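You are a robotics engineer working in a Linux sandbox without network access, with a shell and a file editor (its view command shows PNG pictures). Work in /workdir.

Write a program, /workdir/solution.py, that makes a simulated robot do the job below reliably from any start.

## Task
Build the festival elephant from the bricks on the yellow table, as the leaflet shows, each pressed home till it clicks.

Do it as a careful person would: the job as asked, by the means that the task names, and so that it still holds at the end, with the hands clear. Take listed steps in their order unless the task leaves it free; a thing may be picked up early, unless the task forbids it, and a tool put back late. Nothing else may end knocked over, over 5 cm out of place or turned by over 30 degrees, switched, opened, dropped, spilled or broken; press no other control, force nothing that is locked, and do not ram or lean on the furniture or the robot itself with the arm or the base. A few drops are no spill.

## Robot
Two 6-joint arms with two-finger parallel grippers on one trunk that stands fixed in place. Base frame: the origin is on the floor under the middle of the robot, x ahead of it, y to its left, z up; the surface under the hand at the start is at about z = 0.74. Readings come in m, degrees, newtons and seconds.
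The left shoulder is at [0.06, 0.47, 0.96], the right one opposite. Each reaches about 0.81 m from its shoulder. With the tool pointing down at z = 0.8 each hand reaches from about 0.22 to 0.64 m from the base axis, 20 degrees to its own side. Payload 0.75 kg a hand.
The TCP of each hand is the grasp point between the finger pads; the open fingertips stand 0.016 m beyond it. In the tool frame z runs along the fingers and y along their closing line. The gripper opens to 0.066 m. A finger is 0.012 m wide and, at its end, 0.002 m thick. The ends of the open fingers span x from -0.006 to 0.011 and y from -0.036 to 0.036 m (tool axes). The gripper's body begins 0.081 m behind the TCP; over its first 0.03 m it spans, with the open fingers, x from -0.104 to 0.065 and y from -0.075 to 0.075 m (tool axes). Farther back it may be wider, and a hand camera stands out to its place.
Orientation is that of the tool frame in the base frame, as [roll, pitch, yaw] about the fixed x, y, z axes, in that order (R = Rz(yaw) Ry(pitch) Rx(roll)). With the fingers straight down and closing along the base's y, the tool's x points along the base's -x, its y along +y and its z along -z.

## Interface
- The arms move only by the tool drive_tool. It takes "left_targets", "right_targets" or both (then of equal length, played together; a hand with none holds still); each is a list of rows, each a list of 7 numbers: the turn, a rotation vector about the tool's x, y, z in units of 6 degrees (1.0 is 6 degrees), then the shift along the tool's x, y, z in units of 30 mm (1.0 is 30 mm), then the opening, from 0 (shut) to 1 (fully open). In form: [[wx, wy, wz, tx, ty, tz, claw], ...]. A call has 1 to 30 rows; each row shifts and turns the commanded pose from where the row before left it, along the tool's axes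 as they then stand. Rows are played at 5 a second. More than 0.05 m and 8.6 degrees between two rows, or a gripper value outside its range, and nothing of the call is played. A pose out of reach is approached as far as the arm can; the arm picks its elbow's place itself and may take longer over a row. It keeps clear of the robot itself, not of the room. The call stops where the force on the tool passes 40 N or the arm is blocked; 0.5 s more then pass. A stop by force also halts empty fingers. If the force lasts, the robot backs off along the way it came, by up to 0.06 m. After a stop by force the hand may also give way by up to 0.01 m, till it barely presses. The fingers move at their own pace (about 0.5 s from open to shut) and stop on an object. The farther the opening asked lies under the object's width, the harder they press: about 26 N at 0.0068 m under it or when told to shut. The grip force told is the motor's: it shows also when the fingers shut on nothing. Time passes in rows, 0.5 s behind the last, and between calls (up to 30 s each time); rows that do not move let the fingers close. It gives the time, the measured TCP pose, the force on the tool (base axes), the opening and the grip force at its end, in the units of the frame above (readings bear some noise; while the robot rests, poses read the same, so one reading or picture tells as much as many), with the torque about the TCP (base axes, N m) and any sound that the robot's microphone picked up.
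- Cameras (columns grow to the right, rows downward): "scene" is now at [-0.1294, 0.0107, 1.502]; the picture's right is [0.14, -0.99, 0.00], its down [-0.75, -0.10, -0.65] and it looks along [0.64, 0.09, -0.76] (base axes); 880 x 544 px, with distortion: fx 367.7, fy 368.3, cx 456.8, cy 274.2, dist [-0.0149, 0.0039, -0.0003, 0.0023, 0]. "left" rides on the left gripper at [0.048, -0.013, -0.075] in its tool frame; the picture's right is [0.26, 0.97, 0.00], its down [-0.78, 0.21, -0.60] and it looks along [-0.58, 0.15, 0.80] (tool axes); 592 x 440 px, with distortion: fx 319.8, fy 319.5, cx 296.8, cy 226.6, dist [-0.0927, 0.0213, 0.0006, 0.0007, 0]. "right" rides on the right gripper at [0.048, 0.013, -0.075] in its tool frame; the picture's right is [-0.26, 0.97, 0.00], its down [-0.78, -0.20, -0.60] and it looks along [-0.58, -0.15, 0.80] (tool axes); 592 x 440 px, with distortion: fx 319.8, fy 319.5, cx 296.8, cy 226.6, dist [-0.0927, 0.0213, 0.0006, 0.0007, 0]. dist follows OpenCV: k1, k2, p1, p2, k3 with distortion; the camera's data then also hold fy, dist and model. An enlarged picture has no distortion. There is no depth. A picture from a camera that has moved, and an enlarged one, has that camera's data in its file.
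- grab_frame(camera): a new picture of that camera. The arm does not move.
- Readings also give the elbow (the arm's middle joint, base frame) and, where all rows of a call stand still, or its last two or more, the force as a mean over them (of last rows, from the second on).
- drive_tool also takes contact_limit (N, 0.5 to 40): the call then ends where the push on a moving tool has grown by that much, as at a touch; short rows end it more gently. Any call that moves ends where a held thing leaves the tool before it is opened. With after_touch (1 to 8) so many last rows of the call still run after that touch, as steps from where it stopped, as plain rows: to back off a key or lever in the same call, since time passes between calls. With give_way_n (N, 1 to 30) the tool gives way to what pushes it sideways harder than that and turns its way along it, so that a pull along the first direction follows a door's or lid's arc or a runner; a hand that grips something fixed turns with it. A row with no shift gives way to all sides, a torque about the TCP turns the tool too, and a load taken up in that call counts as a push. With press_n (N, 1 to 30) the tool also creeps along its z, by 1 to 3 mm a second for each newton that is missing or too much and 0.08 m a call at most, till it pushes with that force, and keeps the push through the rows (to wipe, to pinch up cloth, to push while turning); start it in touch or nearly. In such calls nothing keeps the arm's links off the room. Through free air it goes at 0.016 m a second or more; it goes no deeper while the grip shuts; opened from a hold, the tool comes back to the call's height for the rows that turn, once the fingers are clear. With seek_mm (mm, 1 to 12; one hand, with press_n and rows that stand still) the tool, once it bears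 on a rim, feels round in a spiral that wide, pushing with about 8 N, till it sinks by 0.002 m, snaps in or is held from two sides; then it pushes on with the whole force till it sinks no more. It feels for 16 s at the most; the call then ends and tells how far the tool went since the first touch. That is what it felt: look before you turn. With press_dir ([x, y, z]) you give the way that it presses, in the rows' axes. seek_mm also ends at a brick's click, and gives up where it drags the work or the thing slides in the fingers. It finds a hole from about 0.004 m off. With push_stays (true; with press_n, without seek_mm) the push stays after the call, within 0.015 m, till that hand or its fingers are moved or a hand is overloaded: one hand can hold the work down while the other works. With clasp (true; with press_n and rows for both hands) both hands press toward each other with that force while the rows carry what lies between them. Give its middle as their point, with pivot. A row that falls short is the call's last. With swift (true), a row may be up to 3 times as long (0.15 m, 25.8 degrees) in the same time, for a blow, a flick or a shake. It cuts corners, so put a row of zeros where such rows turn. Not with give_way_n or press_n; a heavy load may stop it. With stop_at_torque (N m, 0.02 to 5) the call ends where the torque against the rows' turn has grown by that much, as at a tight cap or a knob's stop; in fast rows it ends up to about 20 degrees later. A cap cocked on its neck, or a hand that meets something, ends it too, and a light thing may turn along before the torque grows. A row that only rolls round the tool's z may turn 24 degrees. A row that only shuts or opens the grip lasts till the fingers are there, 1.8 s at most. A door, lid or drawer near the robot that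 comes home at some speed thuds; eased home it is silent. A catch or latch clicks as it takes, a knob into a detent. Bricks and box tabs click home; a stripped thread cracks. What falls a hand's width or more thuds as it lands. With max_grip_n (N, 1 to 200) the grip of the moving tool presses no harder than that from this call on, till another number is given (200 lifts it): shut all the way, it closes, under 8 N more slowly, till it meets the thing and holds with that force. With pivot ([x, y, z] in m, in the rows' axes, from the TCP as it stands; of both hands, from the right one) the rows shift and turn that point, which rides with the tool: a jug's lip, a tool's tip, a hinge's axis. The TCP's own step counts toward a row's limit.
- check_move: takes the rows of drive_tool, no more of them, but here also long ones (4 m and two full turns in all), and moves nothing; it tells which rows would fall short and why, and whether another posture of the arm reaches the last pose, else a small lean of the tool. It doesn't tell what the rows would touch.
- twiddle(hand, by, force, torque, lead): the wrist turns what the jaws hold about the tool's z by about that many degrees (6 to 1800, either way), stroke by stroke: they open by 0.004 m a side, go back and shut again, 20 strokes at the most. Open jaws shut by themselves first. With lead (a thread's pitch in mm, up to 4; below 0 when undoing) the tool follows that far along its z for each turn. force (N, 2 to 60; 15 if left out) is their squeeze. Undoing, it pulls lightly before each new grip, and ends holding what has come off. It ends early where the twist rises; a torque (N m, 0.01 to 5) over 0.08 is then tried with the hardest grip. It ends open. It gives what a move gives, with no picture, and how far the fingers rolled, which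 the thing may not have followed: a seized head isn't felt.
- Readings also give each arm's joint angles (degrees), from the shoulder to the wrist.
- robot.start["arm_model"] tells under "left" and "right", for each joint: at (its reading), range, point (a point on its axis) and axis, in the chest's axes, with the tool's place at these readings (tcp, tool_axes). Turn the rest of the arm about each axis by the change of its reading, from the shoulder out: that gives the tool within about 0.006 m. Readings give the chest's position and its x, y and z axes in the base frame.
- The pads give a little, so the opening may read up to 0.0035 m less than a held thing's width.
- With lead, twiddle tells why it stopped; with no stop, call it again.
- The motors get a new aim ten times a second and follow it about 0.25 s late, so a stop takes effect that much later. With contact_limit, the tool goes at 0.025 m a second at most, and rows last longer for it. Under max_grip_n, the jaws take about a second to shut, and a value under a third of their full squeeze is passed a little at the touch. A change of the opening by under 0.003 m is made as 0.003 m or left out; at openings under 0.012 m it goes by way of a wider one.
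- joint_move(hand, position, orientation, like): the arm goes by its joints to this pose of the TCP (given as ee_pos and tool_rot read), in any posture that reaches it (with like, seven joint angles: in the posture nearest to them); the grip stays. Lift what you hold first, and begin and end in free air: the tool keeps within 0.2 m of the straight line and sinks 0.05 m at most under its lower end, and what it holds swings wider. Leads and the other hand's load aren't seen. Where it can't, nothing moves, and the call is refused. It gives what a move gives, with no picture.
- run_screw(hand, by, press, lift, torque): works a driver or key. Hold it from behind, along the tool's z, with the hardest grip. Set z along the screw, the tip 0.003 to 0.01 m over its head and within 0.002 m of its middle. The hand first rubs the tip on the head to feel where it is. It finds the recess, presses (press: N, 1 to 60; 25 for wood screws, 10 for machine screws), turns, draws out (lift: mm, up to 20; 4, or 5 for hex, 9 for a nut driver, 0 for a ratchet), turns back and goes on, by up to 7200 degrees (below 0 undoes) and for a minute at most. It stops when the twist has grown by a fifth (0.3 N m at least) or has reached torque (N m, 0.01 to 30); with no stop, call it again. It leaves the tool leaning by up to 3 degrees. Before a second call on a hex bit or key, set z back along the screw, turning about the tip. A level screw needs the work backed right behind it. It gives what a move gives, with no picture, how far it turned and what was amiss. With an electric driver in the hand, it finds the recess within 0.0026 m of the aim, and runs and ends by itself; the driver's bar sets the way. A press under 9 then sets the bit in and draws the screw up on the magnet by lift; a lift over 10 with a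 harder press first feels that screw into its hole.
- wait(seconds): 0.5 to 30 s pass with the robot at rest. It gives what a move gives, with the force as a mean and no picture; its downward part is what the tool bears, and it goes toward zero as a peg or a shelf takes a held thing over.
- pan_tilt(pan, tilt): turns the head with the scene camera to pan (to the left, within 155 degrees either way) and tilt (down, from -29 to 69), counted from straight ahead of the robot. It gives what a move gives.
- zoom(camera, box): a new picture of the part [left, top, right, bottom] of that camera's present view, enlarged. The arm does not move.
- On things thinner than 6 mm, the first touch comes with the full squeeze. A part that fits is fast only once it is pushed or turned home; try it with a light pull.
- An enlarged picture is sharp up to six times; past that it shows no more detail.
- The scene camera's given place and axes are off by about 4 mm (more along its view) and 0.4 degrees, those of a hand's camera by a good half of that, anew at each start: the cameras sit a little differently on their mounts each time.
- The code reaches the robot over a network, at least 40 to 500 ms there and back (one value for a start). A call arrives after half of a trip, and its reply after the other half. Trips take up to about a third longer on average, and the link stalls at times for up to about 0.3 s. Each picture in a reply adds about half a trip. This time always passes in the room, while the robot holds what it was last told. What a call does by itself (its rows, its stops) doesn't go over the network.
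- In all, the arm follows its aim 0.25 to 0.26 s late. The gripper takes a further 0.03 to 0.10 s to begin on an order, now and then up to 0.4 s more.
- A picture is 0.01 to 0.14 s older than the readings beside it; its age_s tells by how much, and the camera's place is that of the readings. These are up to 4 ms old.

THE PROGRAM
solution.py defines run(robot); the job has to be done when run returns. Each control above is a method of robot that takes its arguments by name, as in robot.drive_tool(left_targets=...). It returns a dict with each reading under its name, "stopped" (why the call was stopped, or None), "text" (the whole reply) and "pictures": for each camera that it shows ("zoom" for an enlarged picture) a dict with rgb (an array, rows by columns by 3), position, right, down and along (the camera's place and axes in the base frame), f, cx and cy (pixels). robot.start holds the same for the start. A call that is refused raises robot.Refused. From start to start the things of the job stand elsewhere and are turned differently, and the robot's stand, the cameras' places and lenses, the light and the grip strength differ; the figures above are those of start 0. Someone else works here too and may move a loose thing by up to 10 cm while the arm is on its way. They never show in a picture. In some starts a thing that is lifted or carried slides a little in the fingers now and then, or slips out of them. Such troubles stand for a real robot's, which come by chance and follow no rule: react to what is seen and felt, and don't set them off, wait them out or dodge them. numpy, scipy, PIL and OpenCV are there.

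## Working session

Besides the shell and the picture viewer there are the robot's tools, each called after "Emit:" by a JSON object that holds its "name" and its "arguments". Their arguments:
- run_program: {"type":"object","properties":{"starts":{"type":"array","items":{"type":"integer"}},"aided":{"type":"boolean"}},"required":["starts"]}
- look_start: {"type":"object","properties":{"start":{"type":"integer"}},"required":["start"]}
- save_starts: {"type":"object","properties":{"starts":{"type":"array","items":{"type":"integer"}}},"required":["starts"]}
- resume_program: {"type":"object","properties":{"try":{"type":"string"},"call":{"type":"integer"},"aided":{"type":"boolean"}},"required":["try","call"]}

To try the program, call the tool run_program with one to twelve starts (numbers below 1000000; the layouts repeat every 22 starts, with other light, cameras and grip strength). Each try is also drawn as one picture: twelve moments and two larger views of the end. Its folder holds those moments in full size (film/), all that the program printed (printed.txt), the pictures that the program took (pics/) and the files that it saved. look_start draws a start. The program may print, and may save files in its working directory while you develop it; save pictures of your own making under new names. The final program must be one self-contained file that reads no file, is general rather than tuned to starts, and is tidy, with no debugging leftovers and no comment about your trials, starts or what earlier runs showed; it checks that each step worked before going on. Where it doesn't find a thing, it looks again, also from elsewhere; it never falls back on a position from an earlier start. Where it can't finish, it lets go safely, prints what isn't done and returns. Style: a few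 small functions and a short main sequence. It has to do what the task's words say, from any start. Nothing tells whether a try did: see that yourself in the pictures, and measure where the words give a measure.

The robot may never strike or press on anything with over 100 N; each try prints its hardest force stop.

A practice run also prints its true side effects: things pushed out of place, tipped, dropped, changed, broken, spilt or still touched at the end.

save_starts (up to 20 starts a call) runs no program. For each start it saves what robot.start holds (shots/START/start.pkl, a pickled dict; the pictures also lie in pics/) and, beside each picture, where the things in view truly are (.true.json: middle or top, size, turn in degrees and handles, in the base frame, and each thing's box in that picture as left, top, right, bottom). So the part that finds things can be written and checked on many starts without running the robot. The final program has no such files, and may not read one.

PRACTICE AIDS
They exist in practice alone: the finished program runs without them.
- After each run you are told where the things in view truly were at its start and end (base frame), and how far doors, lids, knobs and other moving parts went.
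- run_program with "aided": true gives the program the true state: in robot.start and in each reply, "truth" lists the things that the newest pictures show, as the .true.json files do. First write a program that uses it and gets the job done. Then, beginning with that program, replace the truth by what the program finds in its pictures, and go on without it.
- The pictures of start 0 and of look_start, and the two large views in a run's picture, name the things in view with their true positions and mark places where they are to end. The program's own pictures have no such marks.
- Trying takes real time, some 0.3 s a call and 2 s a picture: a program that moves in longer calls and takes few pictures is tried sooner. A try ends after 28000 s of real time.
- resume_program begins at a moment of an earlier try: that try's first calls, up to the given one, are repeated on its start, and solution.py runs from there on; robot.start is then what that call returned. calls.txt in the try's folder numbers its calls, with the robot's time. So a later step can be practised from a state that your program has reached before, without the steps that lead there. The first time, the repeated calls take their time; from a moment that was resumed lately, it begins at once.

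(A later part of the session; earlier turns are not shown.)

Emit:
{"name": "run_program", "arguments": {"starts": [8811,8812,8813,8814,8815,8816,8817,8818,8819,8820,8821]}}

```text
start 8811: the program ran to its end; ended at 1082 s after 822 calls; force stops 0; side effects: none; picture: runs/108_start8811/film.png
truly, at the start (base frame, m): green base plate middle [0.354, 0.065, 0.745], turned -67.0 degrees; grey two-by-two brick middle [0.637, 0.125, 0.752], turned -129.0 degrees; grey two-by-two brick middle [0.568, -0.18, 0.752], turned 100.0 degrees; grey two-by-six brick middle [0.39, 0.431, 0.752], turned -27.0 degrees; grey two-by-two sloped brick middle [0.486, 0.056, 0.752], turned 98.0 degrees; grey one-by-two brick middle [0.5, 0.222, 0.752], turned -15.0 degrees; red two-by-four brick middle [0.492, -0.091, 0.752], turned 143.0 degrees; grey two-by-four brick middle [0.573, 0.009, 0.752], turned 38.0 degrees; pink two-by-four brick middle [0.219, -0.08, 0.752], turned 94.0 degrees; grey two-by-two sloped brick middle [0.419, 0.198, 0.752], turned -27.0 degrees; blue two-by-two brick middle [0.438, 0.272, 0.752], turned -1.0 degrees; orange round brick middle [0.519, 0.128, 0.752], turned 68.0 degrees
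truly, at the end (base frame, m): green base plate middle [0.362, 0.176, 0.745], turned -67.0 degrees; grey two-by-two brick middle [0.381, 0.132, 0.758], turned -157.0 degrees; grey two-by-two brick middle [0.356, 0.191, 0.758], turned 113.0 degrees; grey two-by-six brick middle [0.368, 0.161, 0.777], turned -67.0 degrees; grey two-by-two sloped brick middle [0.343, 0.22, 0.816], turned 113.0 degrees; grey one-by-two brick middle [0.34, 0.227, 0.777], turned 23.0 degrees; red two-by-four brick middle [0.374, 0.146, 0.797], turned -67.0 degrees; grey two-by-four brick middle [0.349, 0.205, 0.797], turned 113.0 degrees; pink two-by-four brick middle [0.356, 0.191, 0.816], turned -157.0 degrees; grey two-by-two sloped brick middle [0.337, 0.235, 0.758], turned 113.0 degrees; blue two-by-two brick middle [0.374, 0.146, 0.816], turned -67.0 degrees; orange round brick middle [0.374, 0.146, 0.835], turned 23.0 degrees
Looking again: a thing seems to have moved
The elephant is built.

start 8812: the program ran to its end; ended at 637 s after 747 calls; force stops 0; side effects: none; picture: runs/108_start8812/film.png
truly, at the start (base frame, m): green base plate middle [0.519, 0.189, 0.745], turned -92.0 degrees; grey two-by-two brick middle [0.306, 0.589, 0.752], turned 126.0 degrees; grey two-by-two brick middle [0.417, 0.009, 0.752], turned -124.0 degrees; grey two-by-six brick middle [0.628, 0.211, 0.752], turned -114.0 degrees; grey two-by-two sloped brick middle [0.58, 0.409, 0.752], turned 10.0 degrees; grey one-by-two brick middle [0.413, 0.597, 0.752], turned 22.0 degrees; red two-by-four brick middle [0.451, -0.065, 0.752], turned -19.0 degrees; grey two-by-four brick middle [0.596, -0.175, 0.752], turned 138.0 degrees; pink two-by-four brick middle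 [0.315, 0.296, 0.752], turned 137.0 degrees; grey two-by-two sloped brick middle [0.353, 0.202, 0.752], turned 61.0 degrees; blue two-by-two brick middle [0.31, 0.386, 0.752], turned 110.0 degrees; orange round brick middle [0.391, 0.126, 0.752], turned -51.0 degrees
truly, at the end (base frame, m): green base plate middle [0.469, 0.292, 0.745], turned -91.0 degrees; grey two-by-two brick middle [0.468, 0.244, 0.758], turned 0.0 degrees; grey two-by-two brick middle [0.469, 0.308, 0.758], turned 179.0 degrees; grey two-by-six brick middle [0.469, 0.276, 0.777], turned 89.0 degrees; grey two-by-two sloped brick middle [0.469, 0.356, 0.758], turned 89.0 degrees; grey one-by-two brick middle [0.469, 0.348, 0.777], turned -1.0 degrees; red two-by-four brick middle [0.469, 0.26, 0.797], turned 89.0 degrees; grey two-by-four brick middle [0.469, 0.324, 0.797], turned -91.0 degrees; pink two-by-four brick middle [0.469, 0.308, 0.816], turned 180.0 degrees; grey two-by-two sloped brick middle [0.469, 0.34, 0.816], turned 90.0 degrees; blue two-by-two brick middle [0.469, 0.26, 0.816], turned 0.0 degrees; orange round brick middle [0.469, 0.26, 0.835], turned -90.0 degrees
The elephant is built.

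start 8813: the program ran to its end; ended at 1014 s after 1048 calls; force stops 0; side effects: none; picture: runs/108_start8813/film.png
truly, at the start (base frame, m): green base plate middle [0.389, -0.071, 0.745], turned 7.0 degrees; grey two-by-two brick middle [0.593, 0.003, 0.752], turned -140.0 degrees; grey two-by-two brick middle [0.7, -0.23, 0.752], turned -175.0 degrees; grey two-by-six brick middle [0.52, 0.019, 0.752], turned -107.0 degrees; grey two-by-two sloped brick middle [0.605, 0.223, 0.752], turned -141.0 degrees; grey one-by-two brick middle [0.468, 0.401, 0.752], turned -98.0 degrees; red two-by-four brick middle [0.523, -0.169, 0.752], turned -94.0 degrees; grey two-by-four brick middle [0.497, -0.317, 0.752], turned -158.0 degrees; pink two-by-four brick middle [0.357, -0.203, 0.752], turned 92.0 degrees; grey two-by-two sloped brick middle [0.539, 0.392, 0.752], turned 46.0 degrees; blue two-by-two brick middle [0.41, 0.18, 0.752], turned 2.0 degrees; orange round brick middle [0.598, -0.19, 0.752], turned 167.0 degrees
truly, at the end (base frame, m): green base plate middle [0.376, -0.225, 0.745], turned -6.0 degrees; grey two-by-two brick middle [0.36, -0.224, 0.758], turned 174.0 degrees; grey two-by-two brick middle [0.423, -0.23, 0.758], turned 174.0 degrees; grey two-by-six brick middle [0.392, -0.227, 0.777], turned 174.0 degrees; grey two-by-two sloped brick middle [0.312, -0.219, 0.758], turned 174.0 degrees; grey one-by-two brick middle [0.32, -0.22, 0.777], turned 84.0 degrees; red two-by-four brick middle [0.407, -0.229, 0.796], turned 174.0 degrees; grey two-by-four brick middle [0.344, -0.222, 0.797], turned 174.0 degrees; pink two-by-four brick middle [0.36, -0.224, 0.816], turned -96.0 degrees; grey two-by-two sloped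 brick middle [0.328, -0.221, 0.816], turned 174.0 degrees; blue two-by-two brick middle [0.407, -0.229, 0.816], turned -96.0 degrees; orange round brick middle [0.407, -0.229, 0.835], turned 174.0 degrees
Looking again: a thing seems to have moved
Looking again: the grey 2x6 does not go on its studs
The elephant is built.

start 8814: the program ran to its end; ended at 669 s after 738 calls; force stops 0; side effects: none; picture: runs/108_start8814/film.png
truly, at the start (base frame, m): green base plate middle [0.509, -0.184, 0.745], turned 89.0 degrees; grey two-by-two brick middle [0.58, -0.037, 0.752], turned -20.0 degrees; grey two-by-two brick middle [0.395, -0.417, 0.752], turned -77.0 degrees; grey two-by-six brick middle [0.343, -0.107, 0.752], turned 61.0 degrees; grey two-by-two sloped brick middle [0.637, -0.113, 0.752], turned 133.0 degrees; grey one-by-two brick middle [0.537, 0.03, 0.752], turned 159.0 degrees; red two-by-four brick middle [0.641, -0.245, 0.752], turned -45.0 degrees; grey two-by-four brick middle [0.523, -0.33, 0.752], turned -100.0 degrees; pink two-by-four brick middle [0.571, -0.435, 0.752], turned 6.0 degrees; grey two-by-two sloped brick middle [0.352, 0.074, 0.752], turned -118.0 degrees; blue two-by-two brick middle [0.523, 0.267, 0.752], turned -142.0 degrees; orange round brick middle [0.394, -0.229, 0.752], turned 13.0 degrees
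truly, at the end (base frame, m): green base plate middle [0.429, -0.233, 0.745], turned 89.0 degrees; grey two-by-two brick middle [0.429, -0.217, 0.758], turned -1.0 degrees; grey two-by-two brick middle [0.428, -0.281, 0.758], turned -1.0 degrees; grey two-by-six brick middle [0.429, -0.249, 0.777], turned 89.0 degrees; grey two-by-two sloped brick middle [0.43, -0.185, 0.816], turned 89.0 degrees; grey one-by-two brick middle [0.43, -0.177, 0.777], turned 179.0 degrees; red two-by-four brick middle [0.429, -0.265, 0.797], turned 89.0 degrees; grey two-by-four brick middle [0.43, -0.201, 0.797], turned -91.0 degrees; pink two-by-four brick middle [0.429, -0.217, 0.816], turned -1.0 degrees; grey two-by-two sloped brick middle [0.43, -0.169, 0.758], turned 89.0 degrees; blue two-by-two brick middle [0.428, -0.265, 0.816], turned -91.0 degrees; orange round brick middle [0.428, -0.265, 0.835], turned 89.0 degrees
The elephant is built.

start 8815: the program ran to its end; ended at 876 s after 865 calls; force stops 0; side effects: none; picture: runs/108_start8815/film.png
truly, at the start (base frame, m): green base plate middle [0.412, -0.101, 0.745], turned -94.0 degrees; grey two-by-two brick middle [0.373, 0.278, 0.752], turned -85.0 degrees; grey two-by-two brick middle [0.255, -0.357, 0.752], turned -2.0 degrees; grey two-by-six brick middle [0.604, 0.167, 0.752], turned -5.0 degrees; grey two-by-two sloped brick middle [0.641, 0.062, 0.752], turned 87.0 degrees; grey one-by-two brick middle [0.313, -0.041, 0.752], turned -157.0 degrees; red two-by-four brick middle [0.472, -0.337, 0.752], turned -116.0 degrees; grey two-by-four brick middle [0.231, -0.189, 0.752], turned -38.0 degrees; pink two-by-four brick middle [0.522, -0.156, 0.752], turned -135.0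 degrees; grey two-by-two sloped brick middle [0.475, 0.053, 0.752], turned -9.0 degrees; blue two-by-two brick middle [0.455, 0.229, 0.752], turned 154.0 degrees; orange round brick middle [0.675, -0.239, 0.752], turned 25.0 degrees
truly, at the end (base frame, m): green base plate middle [0.416, -0.193, 0.745], turned -94.0 degrees; grey two-by-two brick middle [0.418, -0.177, 0.758], turned 175.0 degrees; grey two-by-two brick middle [0.413, -0.241, 0.758], turned -94.0 degrees; grey two-by-six brick middle [0.415, -0.209, 0.777], turned -95.0 degrees; grey two-by-two sloped brick middle [0.42, -0.146, 0.816], turned 86.0 degrees; grey one-by-two brick middle [0.421, -0.138, 0.777], turned -4.0 degrees; red two-by-four brick middle [0.414, -0.225, 0.797], turned -95.0 degrees; grey two-by-four brick middle [0.419, -0.161, 0.797], turned -94.0 degrees; pink two-by-four brick middle [0.417, -0.177, 0.816], turned 175.0 degrees; grey two-by-two sloped brick middle [0.421, -0.13, 0.758], turned 85.0 degrees; blue two-by-two brick middle [0.414, -0.225, 0.816], turned 176.0 degrees; orange round brick middle [0.414, -0.225, 0.835], turned 85.0 degrees
Looking again: the left hand was stopped: stopped in row 8 (left hand): the held thing left the tool; the commanded pose is now the measured one
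Looking again: the grey 1x2 has slid too far in the fingers
Looking again: the pink 2x4 is not where it was seen
The elephant is built.

start 8816: the program ran to its end; ended at 734 s after 831 calls; force stops 0; side effects: none; picture: runs/108_start8816/film.png
truly, at the start (base frame, m): green base plate middle [0.307, -0.08, 0.745], turned -82.0 degrees; grey two-by-two brick middle [0.545, 0.442, 0.752], turned 137.0 degrees; grey two-by-two brick middle [0.301, 0.236, 0.752], turned 114.0 degrees; grey two-by-six brick middle [0.453, 0.18, 0.752], turned -63.0 degrees; grey two-by-two sloped brick middle [0.348, 0.451, 0.752], turned -5.0 degrees; grey one-by-two brick middle [0.498, 0.561, 0.752], turned 22.0 degrees; red two-by-four brick middle [0.683, 0.178, 0.752], turned -55.0 degrees; grey two-by-four brick middle [0.467, 0.286, 0.752], turned -31.0 degrees; pink two-by-four brick middle [0.542, -0.077, 0.752], turned -49.0 degrees; grey two-by-two sloped brick middle [0.671, 0.315, 0.752], turned 154.0 degrees; blue two-by-two brick middle [0.602, 0.291, 0.752], turned -96.0 degrees; orange round brick middle [0.527, 0.134, 0.752], turned -15.0 degrees
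truly, at the end (base frame, m): green base plate middle [0.394, -0.195, 0.745], turned -82.0 degrees; grey two-by-two brick middle [0.392, -0.179, 0.758], turned -172.0 degrees; grey two-by-two brick middle [0.401, -0.242, 0.758], turned -172.0 degrees; grey two-by-six brick middle [0.397, -0.211, 0.777], turned 98.0 degrees; grey two-by-two sloped brick middle [0.386, -0.131, 0.758], turned 98.0 degrees; grey one-by-two brick middle [0.387, -0.139, 0.777], turned 8.0 degrees; red two-by-four brick middle [0.399, -0.227, 0.797], turned 98.0 degrees; grey two-by-four brick middle [0.39, -0.163, 0.797], turned -82.0 degrees; pink two-by-four brick middle [0.392, -0.179, 0.816], turned 8.0 degrees; grey two-by-two sloped brick middle [0.388, -0.147, 0.816], turned 98.0 degrees; blue two-by-two brick middle [0.399, -0.227, 0.816], turned -82.0 degrees; orange round brick middle [0.399, -0.227, 0.835], turned 8.0 degrees
Looking again: the grey 2x6 is not where it was seen
The elephant is built.

start 8817: the program ran to its end; ended at 712 s after 750 calls; force stops 0; side effects: none; picture: runs/108_start8817/film.png
truly, at the start (base frame, m): green base plate middle [0.329, 0.199, 0.745], turned 11.0 degrees; grey two-by-two brick middle [0.442, -0.008, 0.752], turned 77.0 degrees; grey two-by-two brick middle [0.392, -0.18, 0.752], turned -5.0 degrees; grey two-by-six brick middle [0.519, 0.066, 0.752], turned 4.0 degrees; grey two-by-two sloped brick middle [0.47, 0.338, 0.752], turned 12.0 degrees; grey one-by-two brick middle [0.45, 0.122, 0.752], turned 162.0 degrees; red two-by-four brick middle [0.592, -0.318, 0.752], turned 70.0 degrees; grey two-by-four brick middle [0.561, -0.17, 0.752], turned -34.0 degrees; pink two-by-four brick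 middle [0.345, -0.064, 0.752], turned 158.0 degrees; grey two-by-two sloped brick middle [0.387, 0.414, 0.752], turned -135.0 degrees; blue two-by-two brick middle [0.565, 0.266, 0.752], turned 97.0 degrees; orange round brick middle [0.539, 0.001, 0.752], turned -154.0 degrees
truly, at the end (base frame, m): green base plate middle [0.324, 0.195, 0.745], turned 12.0 degrees; grey two-by-two brick middle [0.278, 0.184, 0.758], turned 102.0 degrees; grey two-by-six brick middle [0.309, 0.191, 0.777], turned 12.0 degrees; red two-by-four brick middle [0.293, 0.188, 0.797], turned -168.0 degrees; pink two-by-four brick middle [0.34, 0.198, 0.816], turned -78.0 degrees; grey two-by-two sloped brick middle [0.371, 0.205, 0.816], turned 12.0 degrees; blue two-by-two brick middle [0.293, 0.188, 0.816], turned 102.0 degrees; orange round brick middle [0.293, 0.188, 0.835], turned 13.0 degrees
The elephant is built.

start 8818: the program ran to its end; ended at 688 s after 770 calls; force stops 0; side effects: none; picture: runs/108_start8818/film.png
truly, at the start (base frame, m): green base plate middle [0.484, 0.053, 0.745], turned -90.0 degrees; grey two-by-two brick middle [0.607, 0.091, 0.752], turned -155.0 degrees; grey two-by-two brick middle [0.612, 0.004, 0.752], turned 6.0 degrees; grey two-by-six brick middle [0.461, 0.192, 0.752], turned -40.0 degrees; grey two-by-two sloped brick middle [0.744, 0.349, 0.752], turned -5.0 degrees; grey one-by-two brick middle [0.482, 0.276, 0.752], turned 84.0 degrees; red two-by-four brick middle [0.486, -0.265, 0.752], turned -138.0 degrees; grey two-by-four brick middle [0.461, -0.145, 0.752], turned 92.0 degrees; pink two-by-four brick middle [0.691, -0.132, 0.752], turned 14.0 degrees; grey two-by-two sloped brick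 middle [0.381, 0.015, 0.752], turned 110.0 degrees; blue two-by-two brick middle [0.31, 0.194, 0.752], turned -82.0 degrees; orange round brick middle [0.3, 0.052, 0.752], turned 134.0 degrees
truly, at the end (base frame, m): green base plate middle [0.435, 0.208, 0.745], turned -91.0 degrees; grey two-by-two brick middle [0.435, 0.16, 0.758], turned 179.0 degrees; grey two-by-two brick middle [0.435, 0.224, 0.758], turned -1.0 degrees; grey two-by-six brick middle [0.435, 0.192, 0.777], turned -91.0 degrees; grey two-by-two sloped brick middle [0.436, 0.256, 0.816], turned 89.0 degrees; grey one-by-two brick middle [0.436, 0.264, 0.777], turned -1.0 degrees; red two-by-four brick middle [0.435, 0.176, 0.797], turned -91.0 degrees; grey two-by-four brick middle [0.435, 0.24, 0.797], turned 89.0 degrees; pink two-by-four brick middle [0.435, 0.224, 0.816], turned 179.0 degrees; grey two-by-two sloped brick middle [0.436, 0.272, 0.758], turned 89.0 degrees; blue two-by-two brick middle [0.435, 0.176, 0.816], turned -90.0 degrees; orange round brick middle [0.435, 0.176, 0.835], turned 90.0 degrees
The elephant is built.

start 8819: the program ran to its end; ended at 931 s after 805 calls; force stops 0; side effects: none; picture: runs/108_start8819/film.png
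truly, at the start (base frame, m): green base plate middle [0.537, -0.039, 0.745], turned -72.0 degrees; grey two-by-two brick middle [0.418, 0.111, 0.752], turned -148.0 degrees; grey two-by-two brick middle [0.445, -0.221, 0.752], turned -2.0 degrees; grey two-by-six brick middle [0.595, 0.241, 0.752], turned 7.0 degrees; grey two-by-two sloped brick middle [0.323, 0.251, 0.752], turned 164.0 degrees; grey one-by-two brick middle [0.364, 0.107, 0.752], turned -105.0 degrees; red two-by-four brick middle [0.588, -0.324, 0.752], turned 176.0 degrees; grey two-by-four brick middle [0.411, -0.067, 0.752], turned -22.0 degrees; pink two-by-four brick middle [0.594, -0.247, 0.752], turned 113.0 degrees; grey two-by-two sloped brick middle [0.604, 0.15, 0.752], turned -172.0 degrees; blue two-by-two brick middle [0.516, 0.308, 0.752], turned 169.0 degrees; orange round brick middle [0.664, -0.101, 0.752], turned -94.0 degrees
truly, at the end (base frame, m): green base plate middle [0.407, -0.196, 0.745], turned -72.0 degrees; grey two-by-two brick middle [0.402, -0.181, 0.758], turned -162.0 degrees; grey two-by-two brick middle [0.422, -0.242, 0.758], turned 108.0 degrees; grey two-by-six brick middle [0.412, -0.212, 0.777], turned -72.0 degrees; grey two-by-two sloped brick middle [0.388, -0.136, 0.758], turned 108.0 degrees; grey one-by-two brick middle [0.39, -0.143, 0.777], turned -162.0 degrees; red two-by-four brick middle [0.417, -0.227, 0.796], turned -72.0 degrees; grey two-by-four brick middle [0.397, -0.166, 0.797], turned 108.0 degrees; pink two-by-four brick middle [0.402, -0.181, 0.816], turned -162.0 degrees; grey two-by-two sloped brick middle [0.392, -0.151, 0.816], turned 108.0 degrees; blue two-by-two brick middle [0.417, -0.227, 0.816], turned -162.0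 degrees; orange round brick middle [0.417, -0.227, 0.835], turned 18.0 degrees
Looking again: a thing seems to have moved
The elephant is built.

start 8820: the program ran to its end; ended at 996 s after 859 calls; force stops 0; side effects: none; picture: runs/108_start8820/film.png
truly, at the start (base frame, m): green base plate middle [0.473, 0.049, 0.745], turned -176.0 degrees; grey two-by-two brick middle [0.541, 0.295, 0.752], turned 50.0 degrees; grey two-by-two brick middle [0.467, -0.061, 0.752], turned 8.0 degrees; grey two-by-six brick middle [0.606, -0.092, 0.752], turned -160.0 degrees; grey two-by-two sloped brick middle [0.242, 0.166, 0.752], turned 18.0 degrees; grey one-by-two brick middle [0.62, 0.034, 0.752], turned -110.0 degrees; red two-by-four brick middle [0.587, -0.242, 0.752], turned -46.0 degrees; grey two-by-four brick middle [0.451, -0.372, 0.752], turned -104.0 degrees; pink two-by-four brick middle [0.342, -0.004, 0.752], turned 92.0 degrees; grey two-by-two sloped brick middle [0.508, 0.191, 0.752], turned -45.0 degrees; blue two-by-two brick middle [0.439, 0.273, 0.752], turned -158.0 degrees; orange round brick middle [0.268, -0.092, 0.752], turned 52.0 degrees
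truly, at the end (base frame, m): green base plate middle [0.412, 0.199, 0.745], turned -176.0 degrees; grey two-by-two brick middle [0.364, 0.195, 0.758], turned 94.0 degrees; grey two-by-two brick middle [0.428, 0.2, 0.758], turned -176.0 degrees; grey two-by-six brick middle [0.396, 0.198, 0.777], turned 4.0 degrees; grey two-by-two sloped brick middle [0.46, 0.202, 0.816], turned 4.0 degrees; red two-by-four brick middle [0.38, 0.196, 0.797], turned -176.0 degrees; pink two-by-four brick middle [0.428, 0.2, 0.816], turned 95.0 degrees; blue two-by-two brick middle [0.38, 0.196, 0.816], turned -86.0 degrees; orange round brick middle [0.38, 0.196, 0.835], turned 95.0 degrees
The elephant is built.

start 8821: the program ran to its end; ended at 944 s after 828 calls; force stops 0; side effects: none; picture: runs/108_start8821/film.png
truly, at the start (base frame, m): green base plate middle [0.568, -0.207, 0.745], turned -17.0 degrees; grey two-by-two brick middle [0.649, 0.199, 0.752], turned -30.0 degrees; grey two-by-two brick middle [0.537, -0.329, 0.752], turned 25.0 degrees; grey two-by-six brick middle [0.567, 0.246, 0.752], turned -72.0 degrees; grey two-by-two sloped brick middle [0.632, 0.122, 0.752], turned -37.0 degrees; grey one-by-two brick middle [0.492, 0.243, 0.752], turned -61.0 degrees; red two-by-four brick middle [0.505, 0.049, 0.752], turned 149.0 degrees; grey two-by-four brick middle [0.34, -0.196, 0.752], turned -71.0 degrees; pink two-by-four brick middle [0.352, -0.075, 0.752], turned -94.0 degrees; grey two-by-two sloped brick middle [0.444, -0.037, 0.752], turned 112.0 degrees; blue two-by-two brick middle [0.501, 0.376, 0.752], turned -104.0 degrees; orange round brick middle [0.376, 0.035, 0.752], turned 82.0 degrees
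truly, at the end (base frame, m): green base plate middle [0.474, -0.291, 0.745], turned -18.0 degrees; grey two-by-two brick middle [0.459, -0.286, 0.758], turned 162.0 degrees; grey two-by-two brick middle [0.52, -0.305, 0.758], turned -18.0 degrees; grey two-by-six brick middle [0.489, -0.296, 0.777], turned 162.0 degrees; grey two-by-two sloped brick middle [0.428, -0.276, 0.816], turned 162.0 degrees; grey one-by-two brick middle [0.421, -0.274, 0.777], turned 72.0 degrees; grey two-by-four brick middle [0.443, -0.281, 0.797], turned 162.0 degrees; pink two-by-four brick middle [0.459, -0.286, 0.816], turned -108.0 degrees; grey two-by-two sloped brick middle [0.413, -0.271, 0.758], turned 162.0 degrees; blue two-by-two brick middle [0.504, -0.301, 0.816], turned 162.0 degrees; orange round brick middle [0.504, -0.301, 0.835], turned -18.0 degrees
The elephant is built.
```

```bash
cd /workdir && ls runs/108_start8817 runs/108_start8817/film && ls runs/108_start8817/pics | tail -8 && grep -ciE 'thud' runs/10[78]_start*/calls.txt; head -5 runs/108_start8817/calls.txt | cut -c1-250
```

```text
runs/108_start8817:
calls.txt
film
film.png
pics
printed.txt
solution.py

runs/108_start8817/film:
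00_0s.png
01_48s.png
02_80s.png
03_130s.png
04_171s.png
05_251s.png
06_338s.png
07_460s.png
08_510s.png
09_593s.png
10_673s.png
11_712s.png
790_zoom.json
790_zoom.png
791_zoom.json
791_zoom.png
792_zoom.json
792_zoom.png
793_zoom.json
793_zoom.png
runs/107_start8800/calls.txt:0
runs/107_start8801/calls.txt:0
runs/107_start8802/calls.txt:0
runs/107_start8803/calls.txt:0
runs/107_start8804/calls.txt:0
runs/107_start8805/calls.txt:0
runs/107_start8806/calls.txt:0
runs/107_start8807/calls.txt:0
runs/107_start8808/calls.txt:0
runs/107_start8809/calls.txt:0
runs/107_start8810/calls.txt:0
runs/108_start8811/calls.txt:0
runs/108_start8812/calls.txt:0
runs/108_start8813/calls.txt:0
runs/108_start8814/calls.txt:0
runs/108_start8815/calls.txt:0
runs/108_start8816/calls.txt:0
runs/108_start8817/calls.txt:0
runs/108_start8818/calls.txt:0
runs/108_start8819/calls.txt:0
runs/108_start8820/calls.txt:0
runs/108_start8821/calls.txt:0
1 1.2 s pan_tilt
2 2.6 s joint_move
3 4.6 s joint_move
4 4.7 s grab_frame
5 4.9 s zoom
```

View /workdir/runs/108_start8817/film.png

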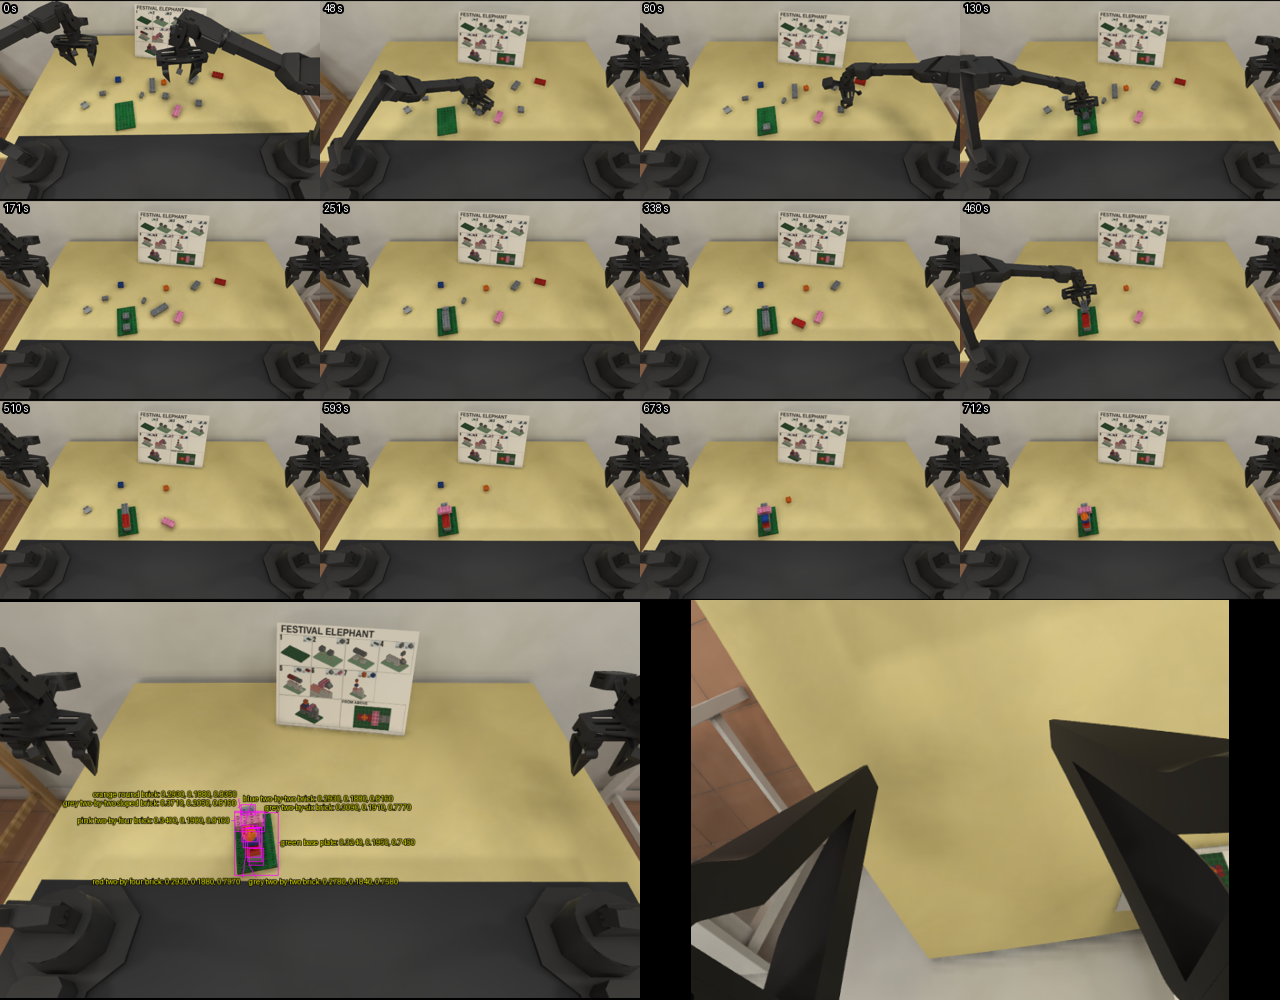

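```bash
cd /workdir && python - <<'E'
import glob, cv2, numpy as np
tiles=[]
for d in sorted(glob.glob('runs/10[78]_start88*')):
    f=sorted(glob.glob(d+'/film/*.png'))[-1]
    im=cv2.imread(f); h,w=im.shape[:2]
    im=cv2.resize(im[int(h*.05):int(h*.78), int(w*.08):int(w*.92)],(480,258),interpolation=cv2.INTER_AREA)
    cv2.putText(im,d[-4:],(5,20),0,0.7,(0,0,255),2); tiles.append(im)
while len(tiles)%4: tiles.append(np.zeros_like(tiles[0]))
cv2.imwrite('/tmp/ends_d.png',np.vstack([np.hstack(tiles[i:i+4]) for i in range(0,len(tiles),4)]))
E
```

```text
(no output)
```

View /tmp/ends_d.png

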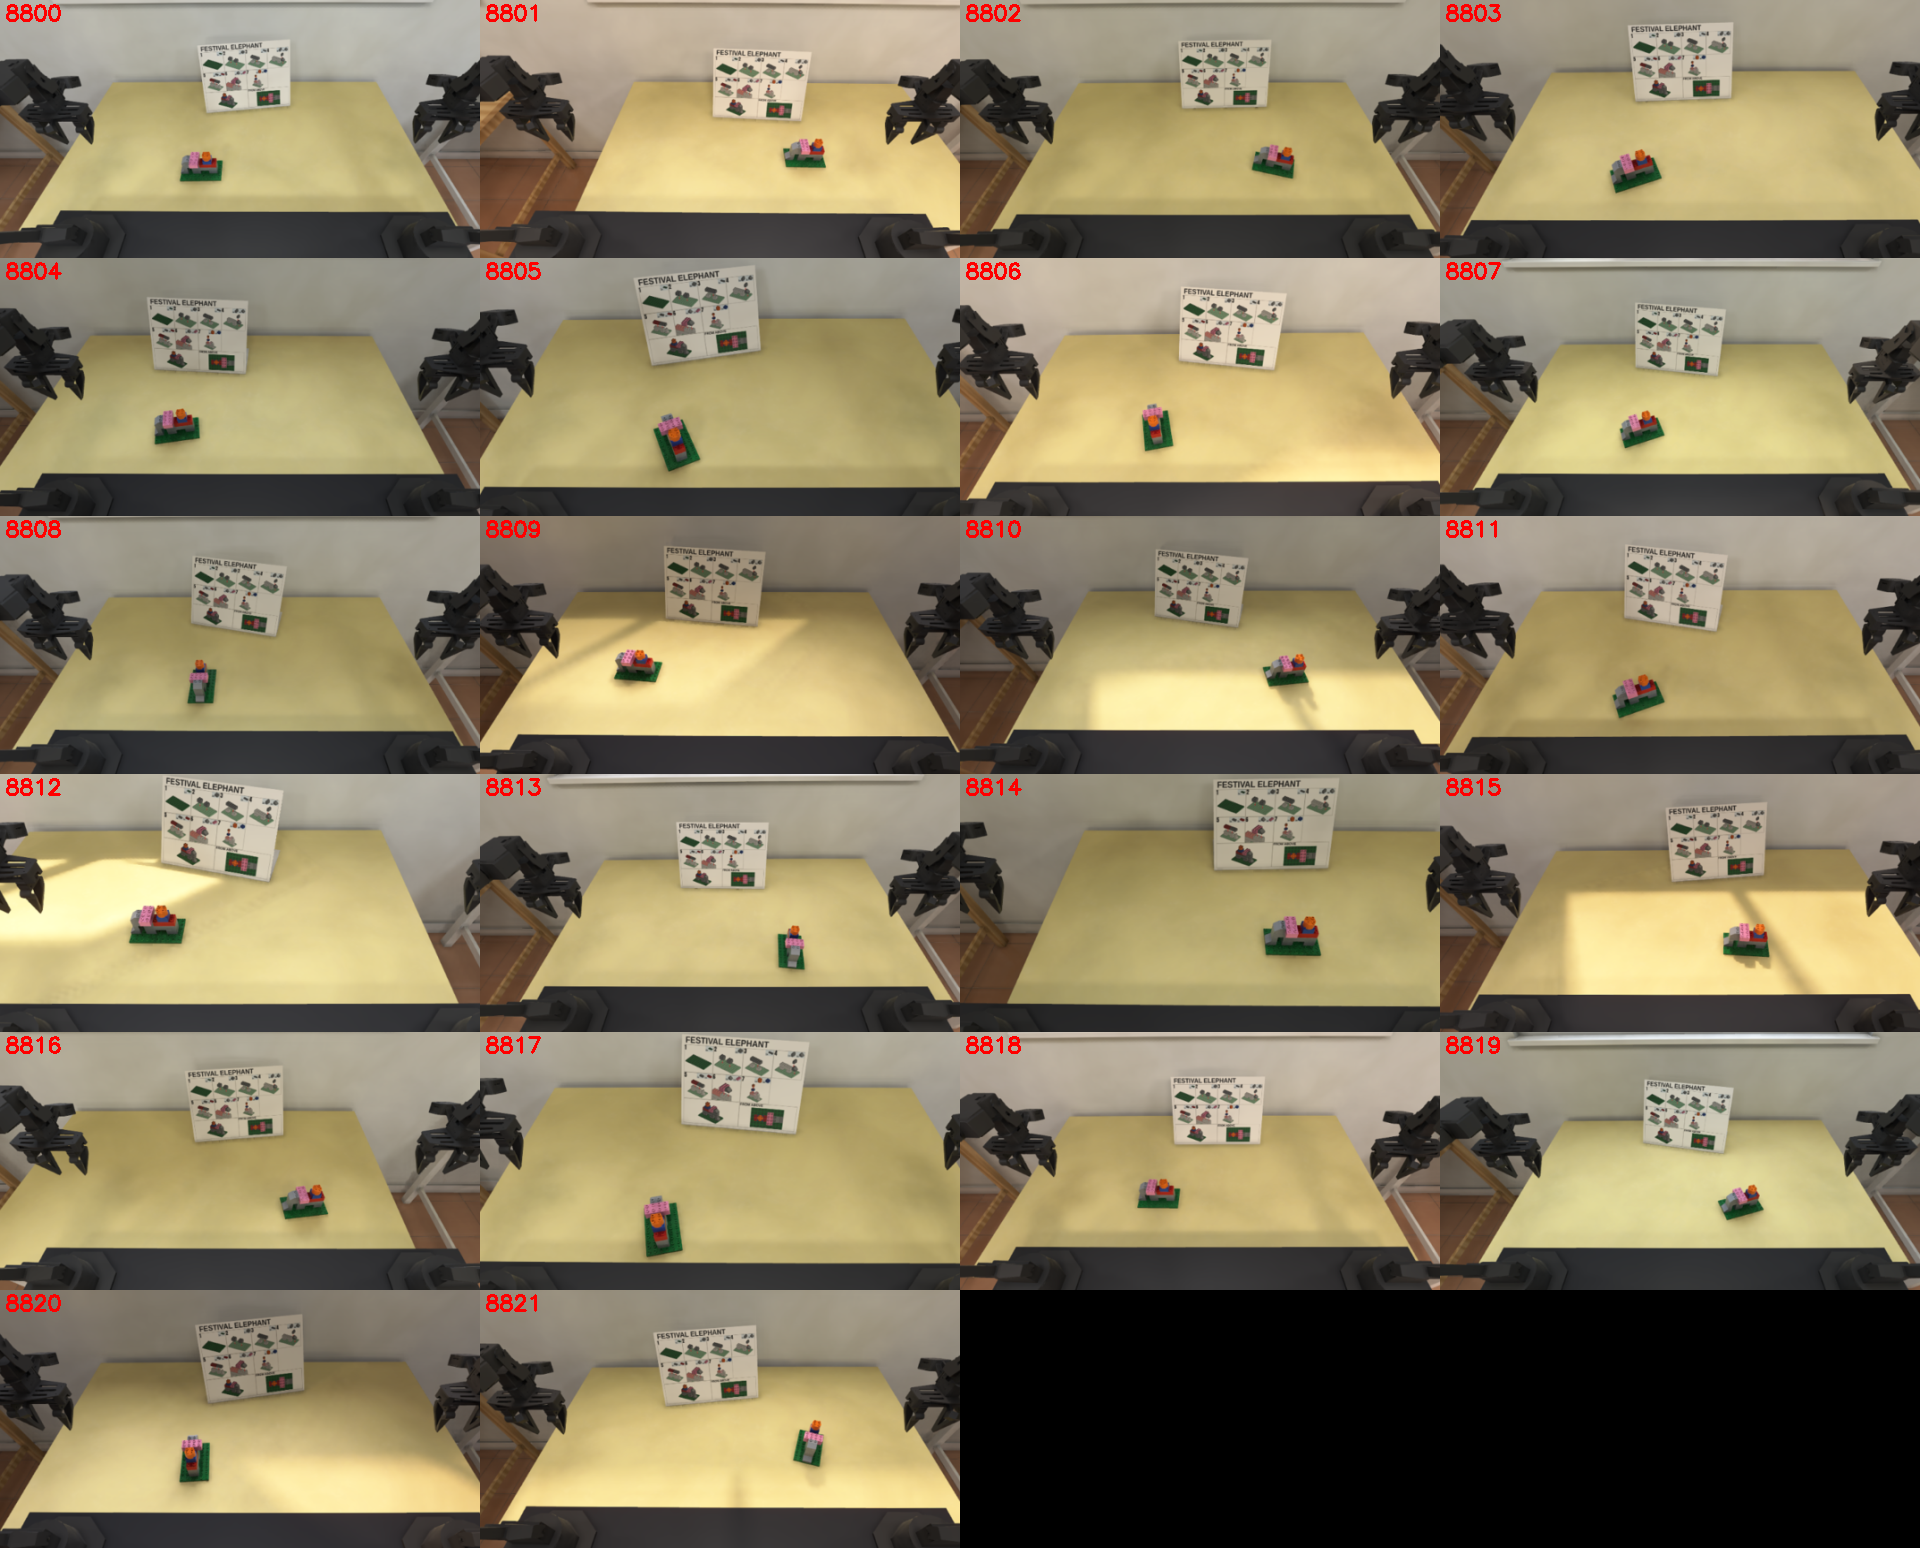

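View /workdir/runs/108_start8813/film.png

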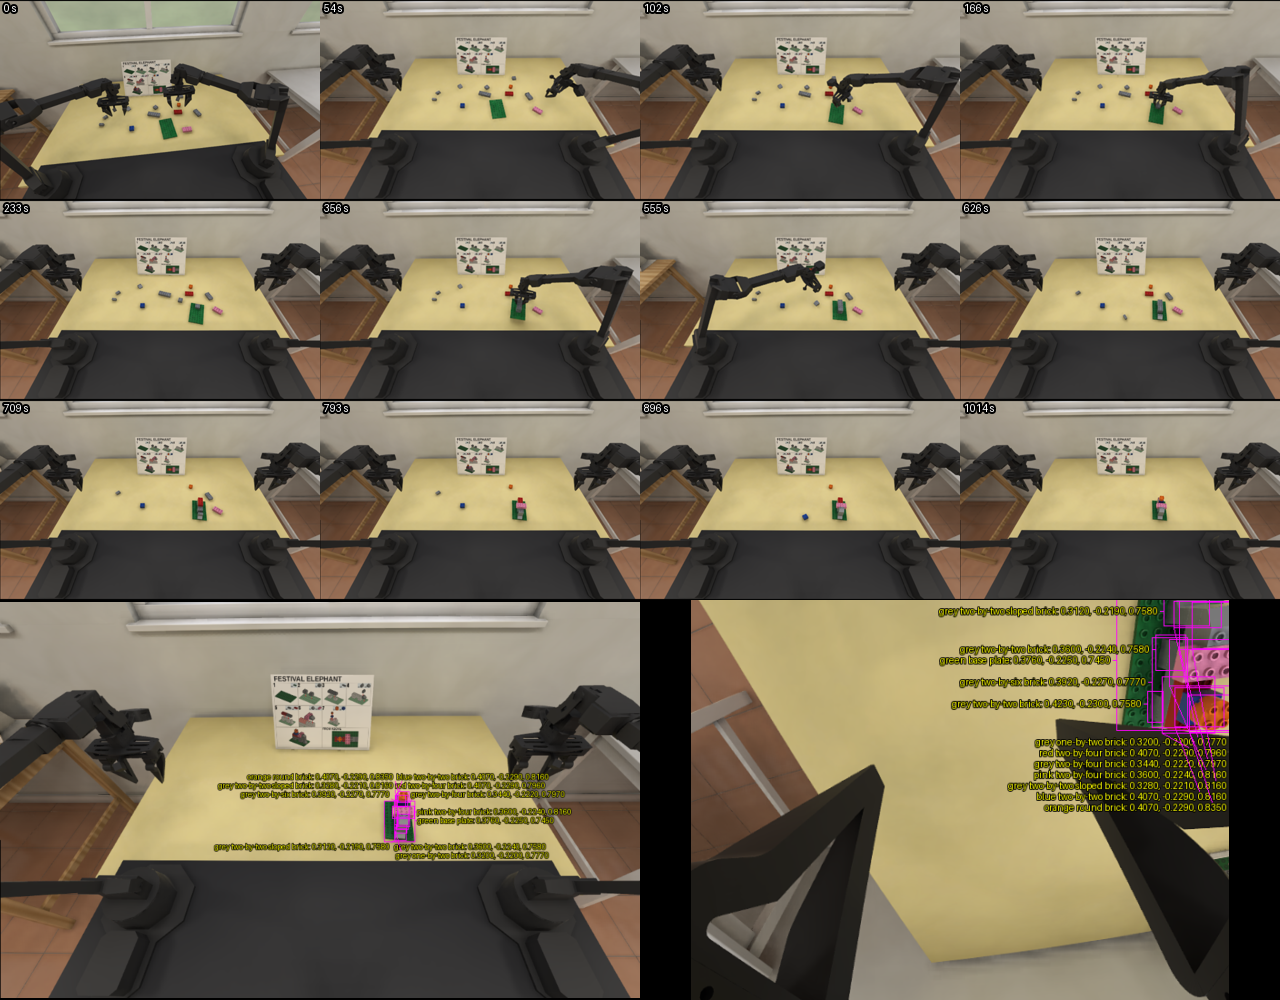

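View /workdir/runs/108_start8815/film.png

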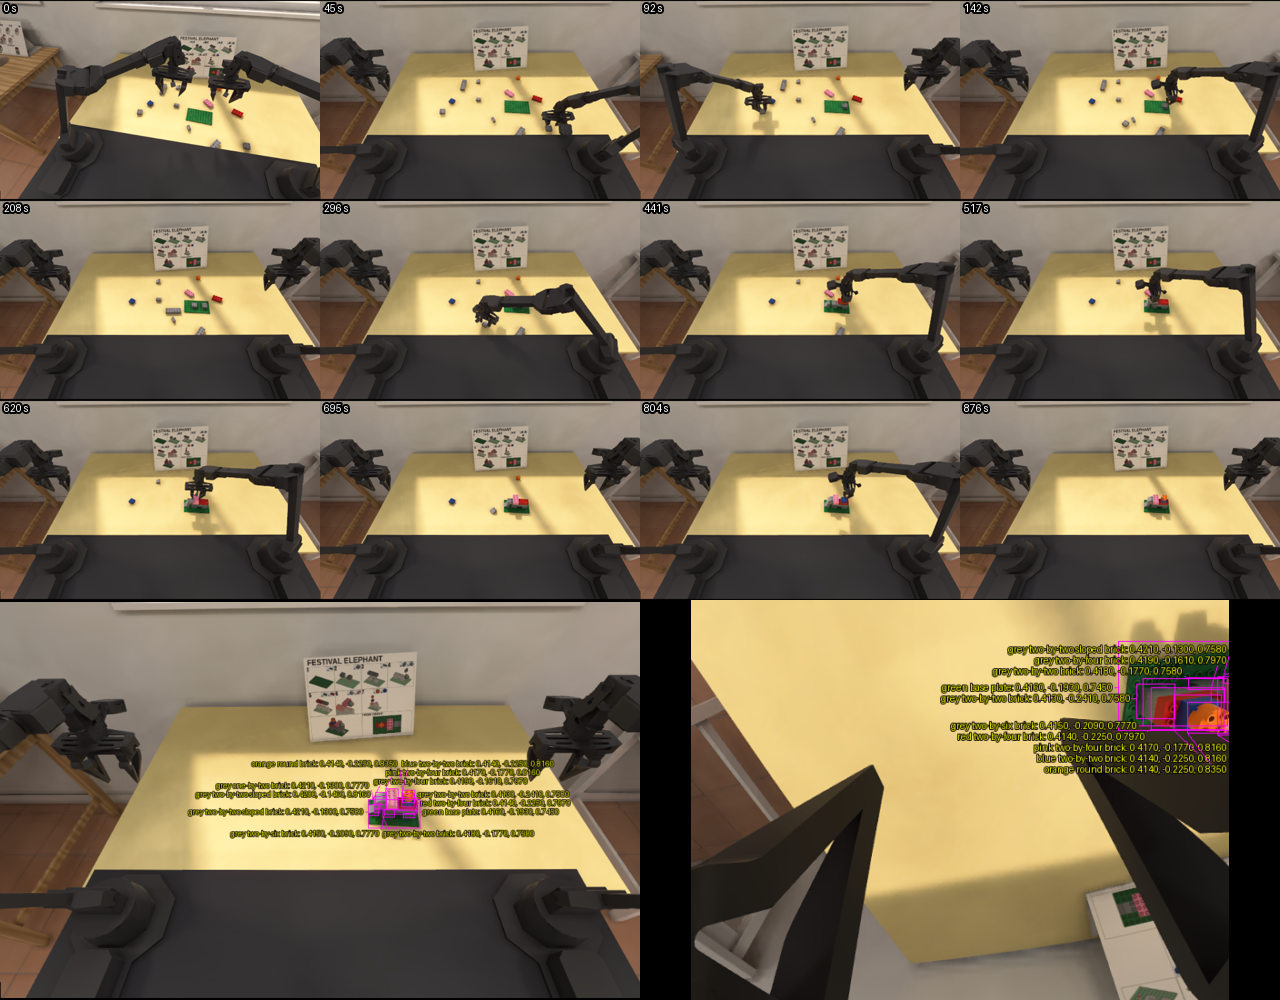

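```bash
cd /workdir && md5sum solution.py runs/108_start8821/solution.py runs/107_start8800/solution.py && grep -nE 'open\(|pickle|truth|DBG|imwrite|imread|time\.sleep' solution.py; sed -n 1,25p solution.py; cat runs/10[78]_start88*/printed.txt | sort | uniq -c; grep -lE 'seems to have moved|not where it was seen' runs/10[78]_start88*/printed.txt | wc -l
```

```text
cf9895d1dd660e6d330286ca6a116f30  solution.py
cf9895d1dd660e6d330286ca6a116f30  runs/108_start8821/solution.py
cf9895d1dd660e6d330286ca6a116f30  runs/107_start8800/solution.py
"""Builds the festival elephant from the loose bricks on the table.

Each round surveys the table from the head and does one thing: it draws the plate within reach, brings a brick
nearer, or puts on the next brick of the leaflet. A brick is lined up by the hand's camera and pressed till it clicks.
"""
from collections import Counter, namedtuple
from contextlib import suppress
from copy import copy
from itertools import product

import cv2
import numpy as np
from numpy.linalg import inv, norm
from scipy.spatial import ConvexHull
from scipy.spatial.transform import Rotation as Rot

TABLE = 0.74
PITCH, HIGH, PLATE_H, LIP, GAP = 0.016, 0.0192, 0.0064, 0.0068, 0.0002
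STUD, R_OUT, R_IN, R_TUBE, WALL = 0.0043, 0.00465, 0.0029, 0.0066, 0.0031


class Setback(Exception):
    """A step has not worked; the table has to be looked over again."""


      9 Looking again: a thing seems to have moved
      1 Looking again: the blue 2x2 is not where it was seen
      1 Looking again: the grey 1x2 has slid too far in the fingers
      1 Looking again: the grey 2x6 does not go on its studs
      1 Looking again: the grey 2x6 is not where it was seen
      1 Looking again: the left hand was stopped: stopped in row 8 (left hand): the held thing left the tool; the commanded pose is now the measured one
      1 Looking again: the pink 2x4 is not where it was seen
     22 The elephant is built.
10
```

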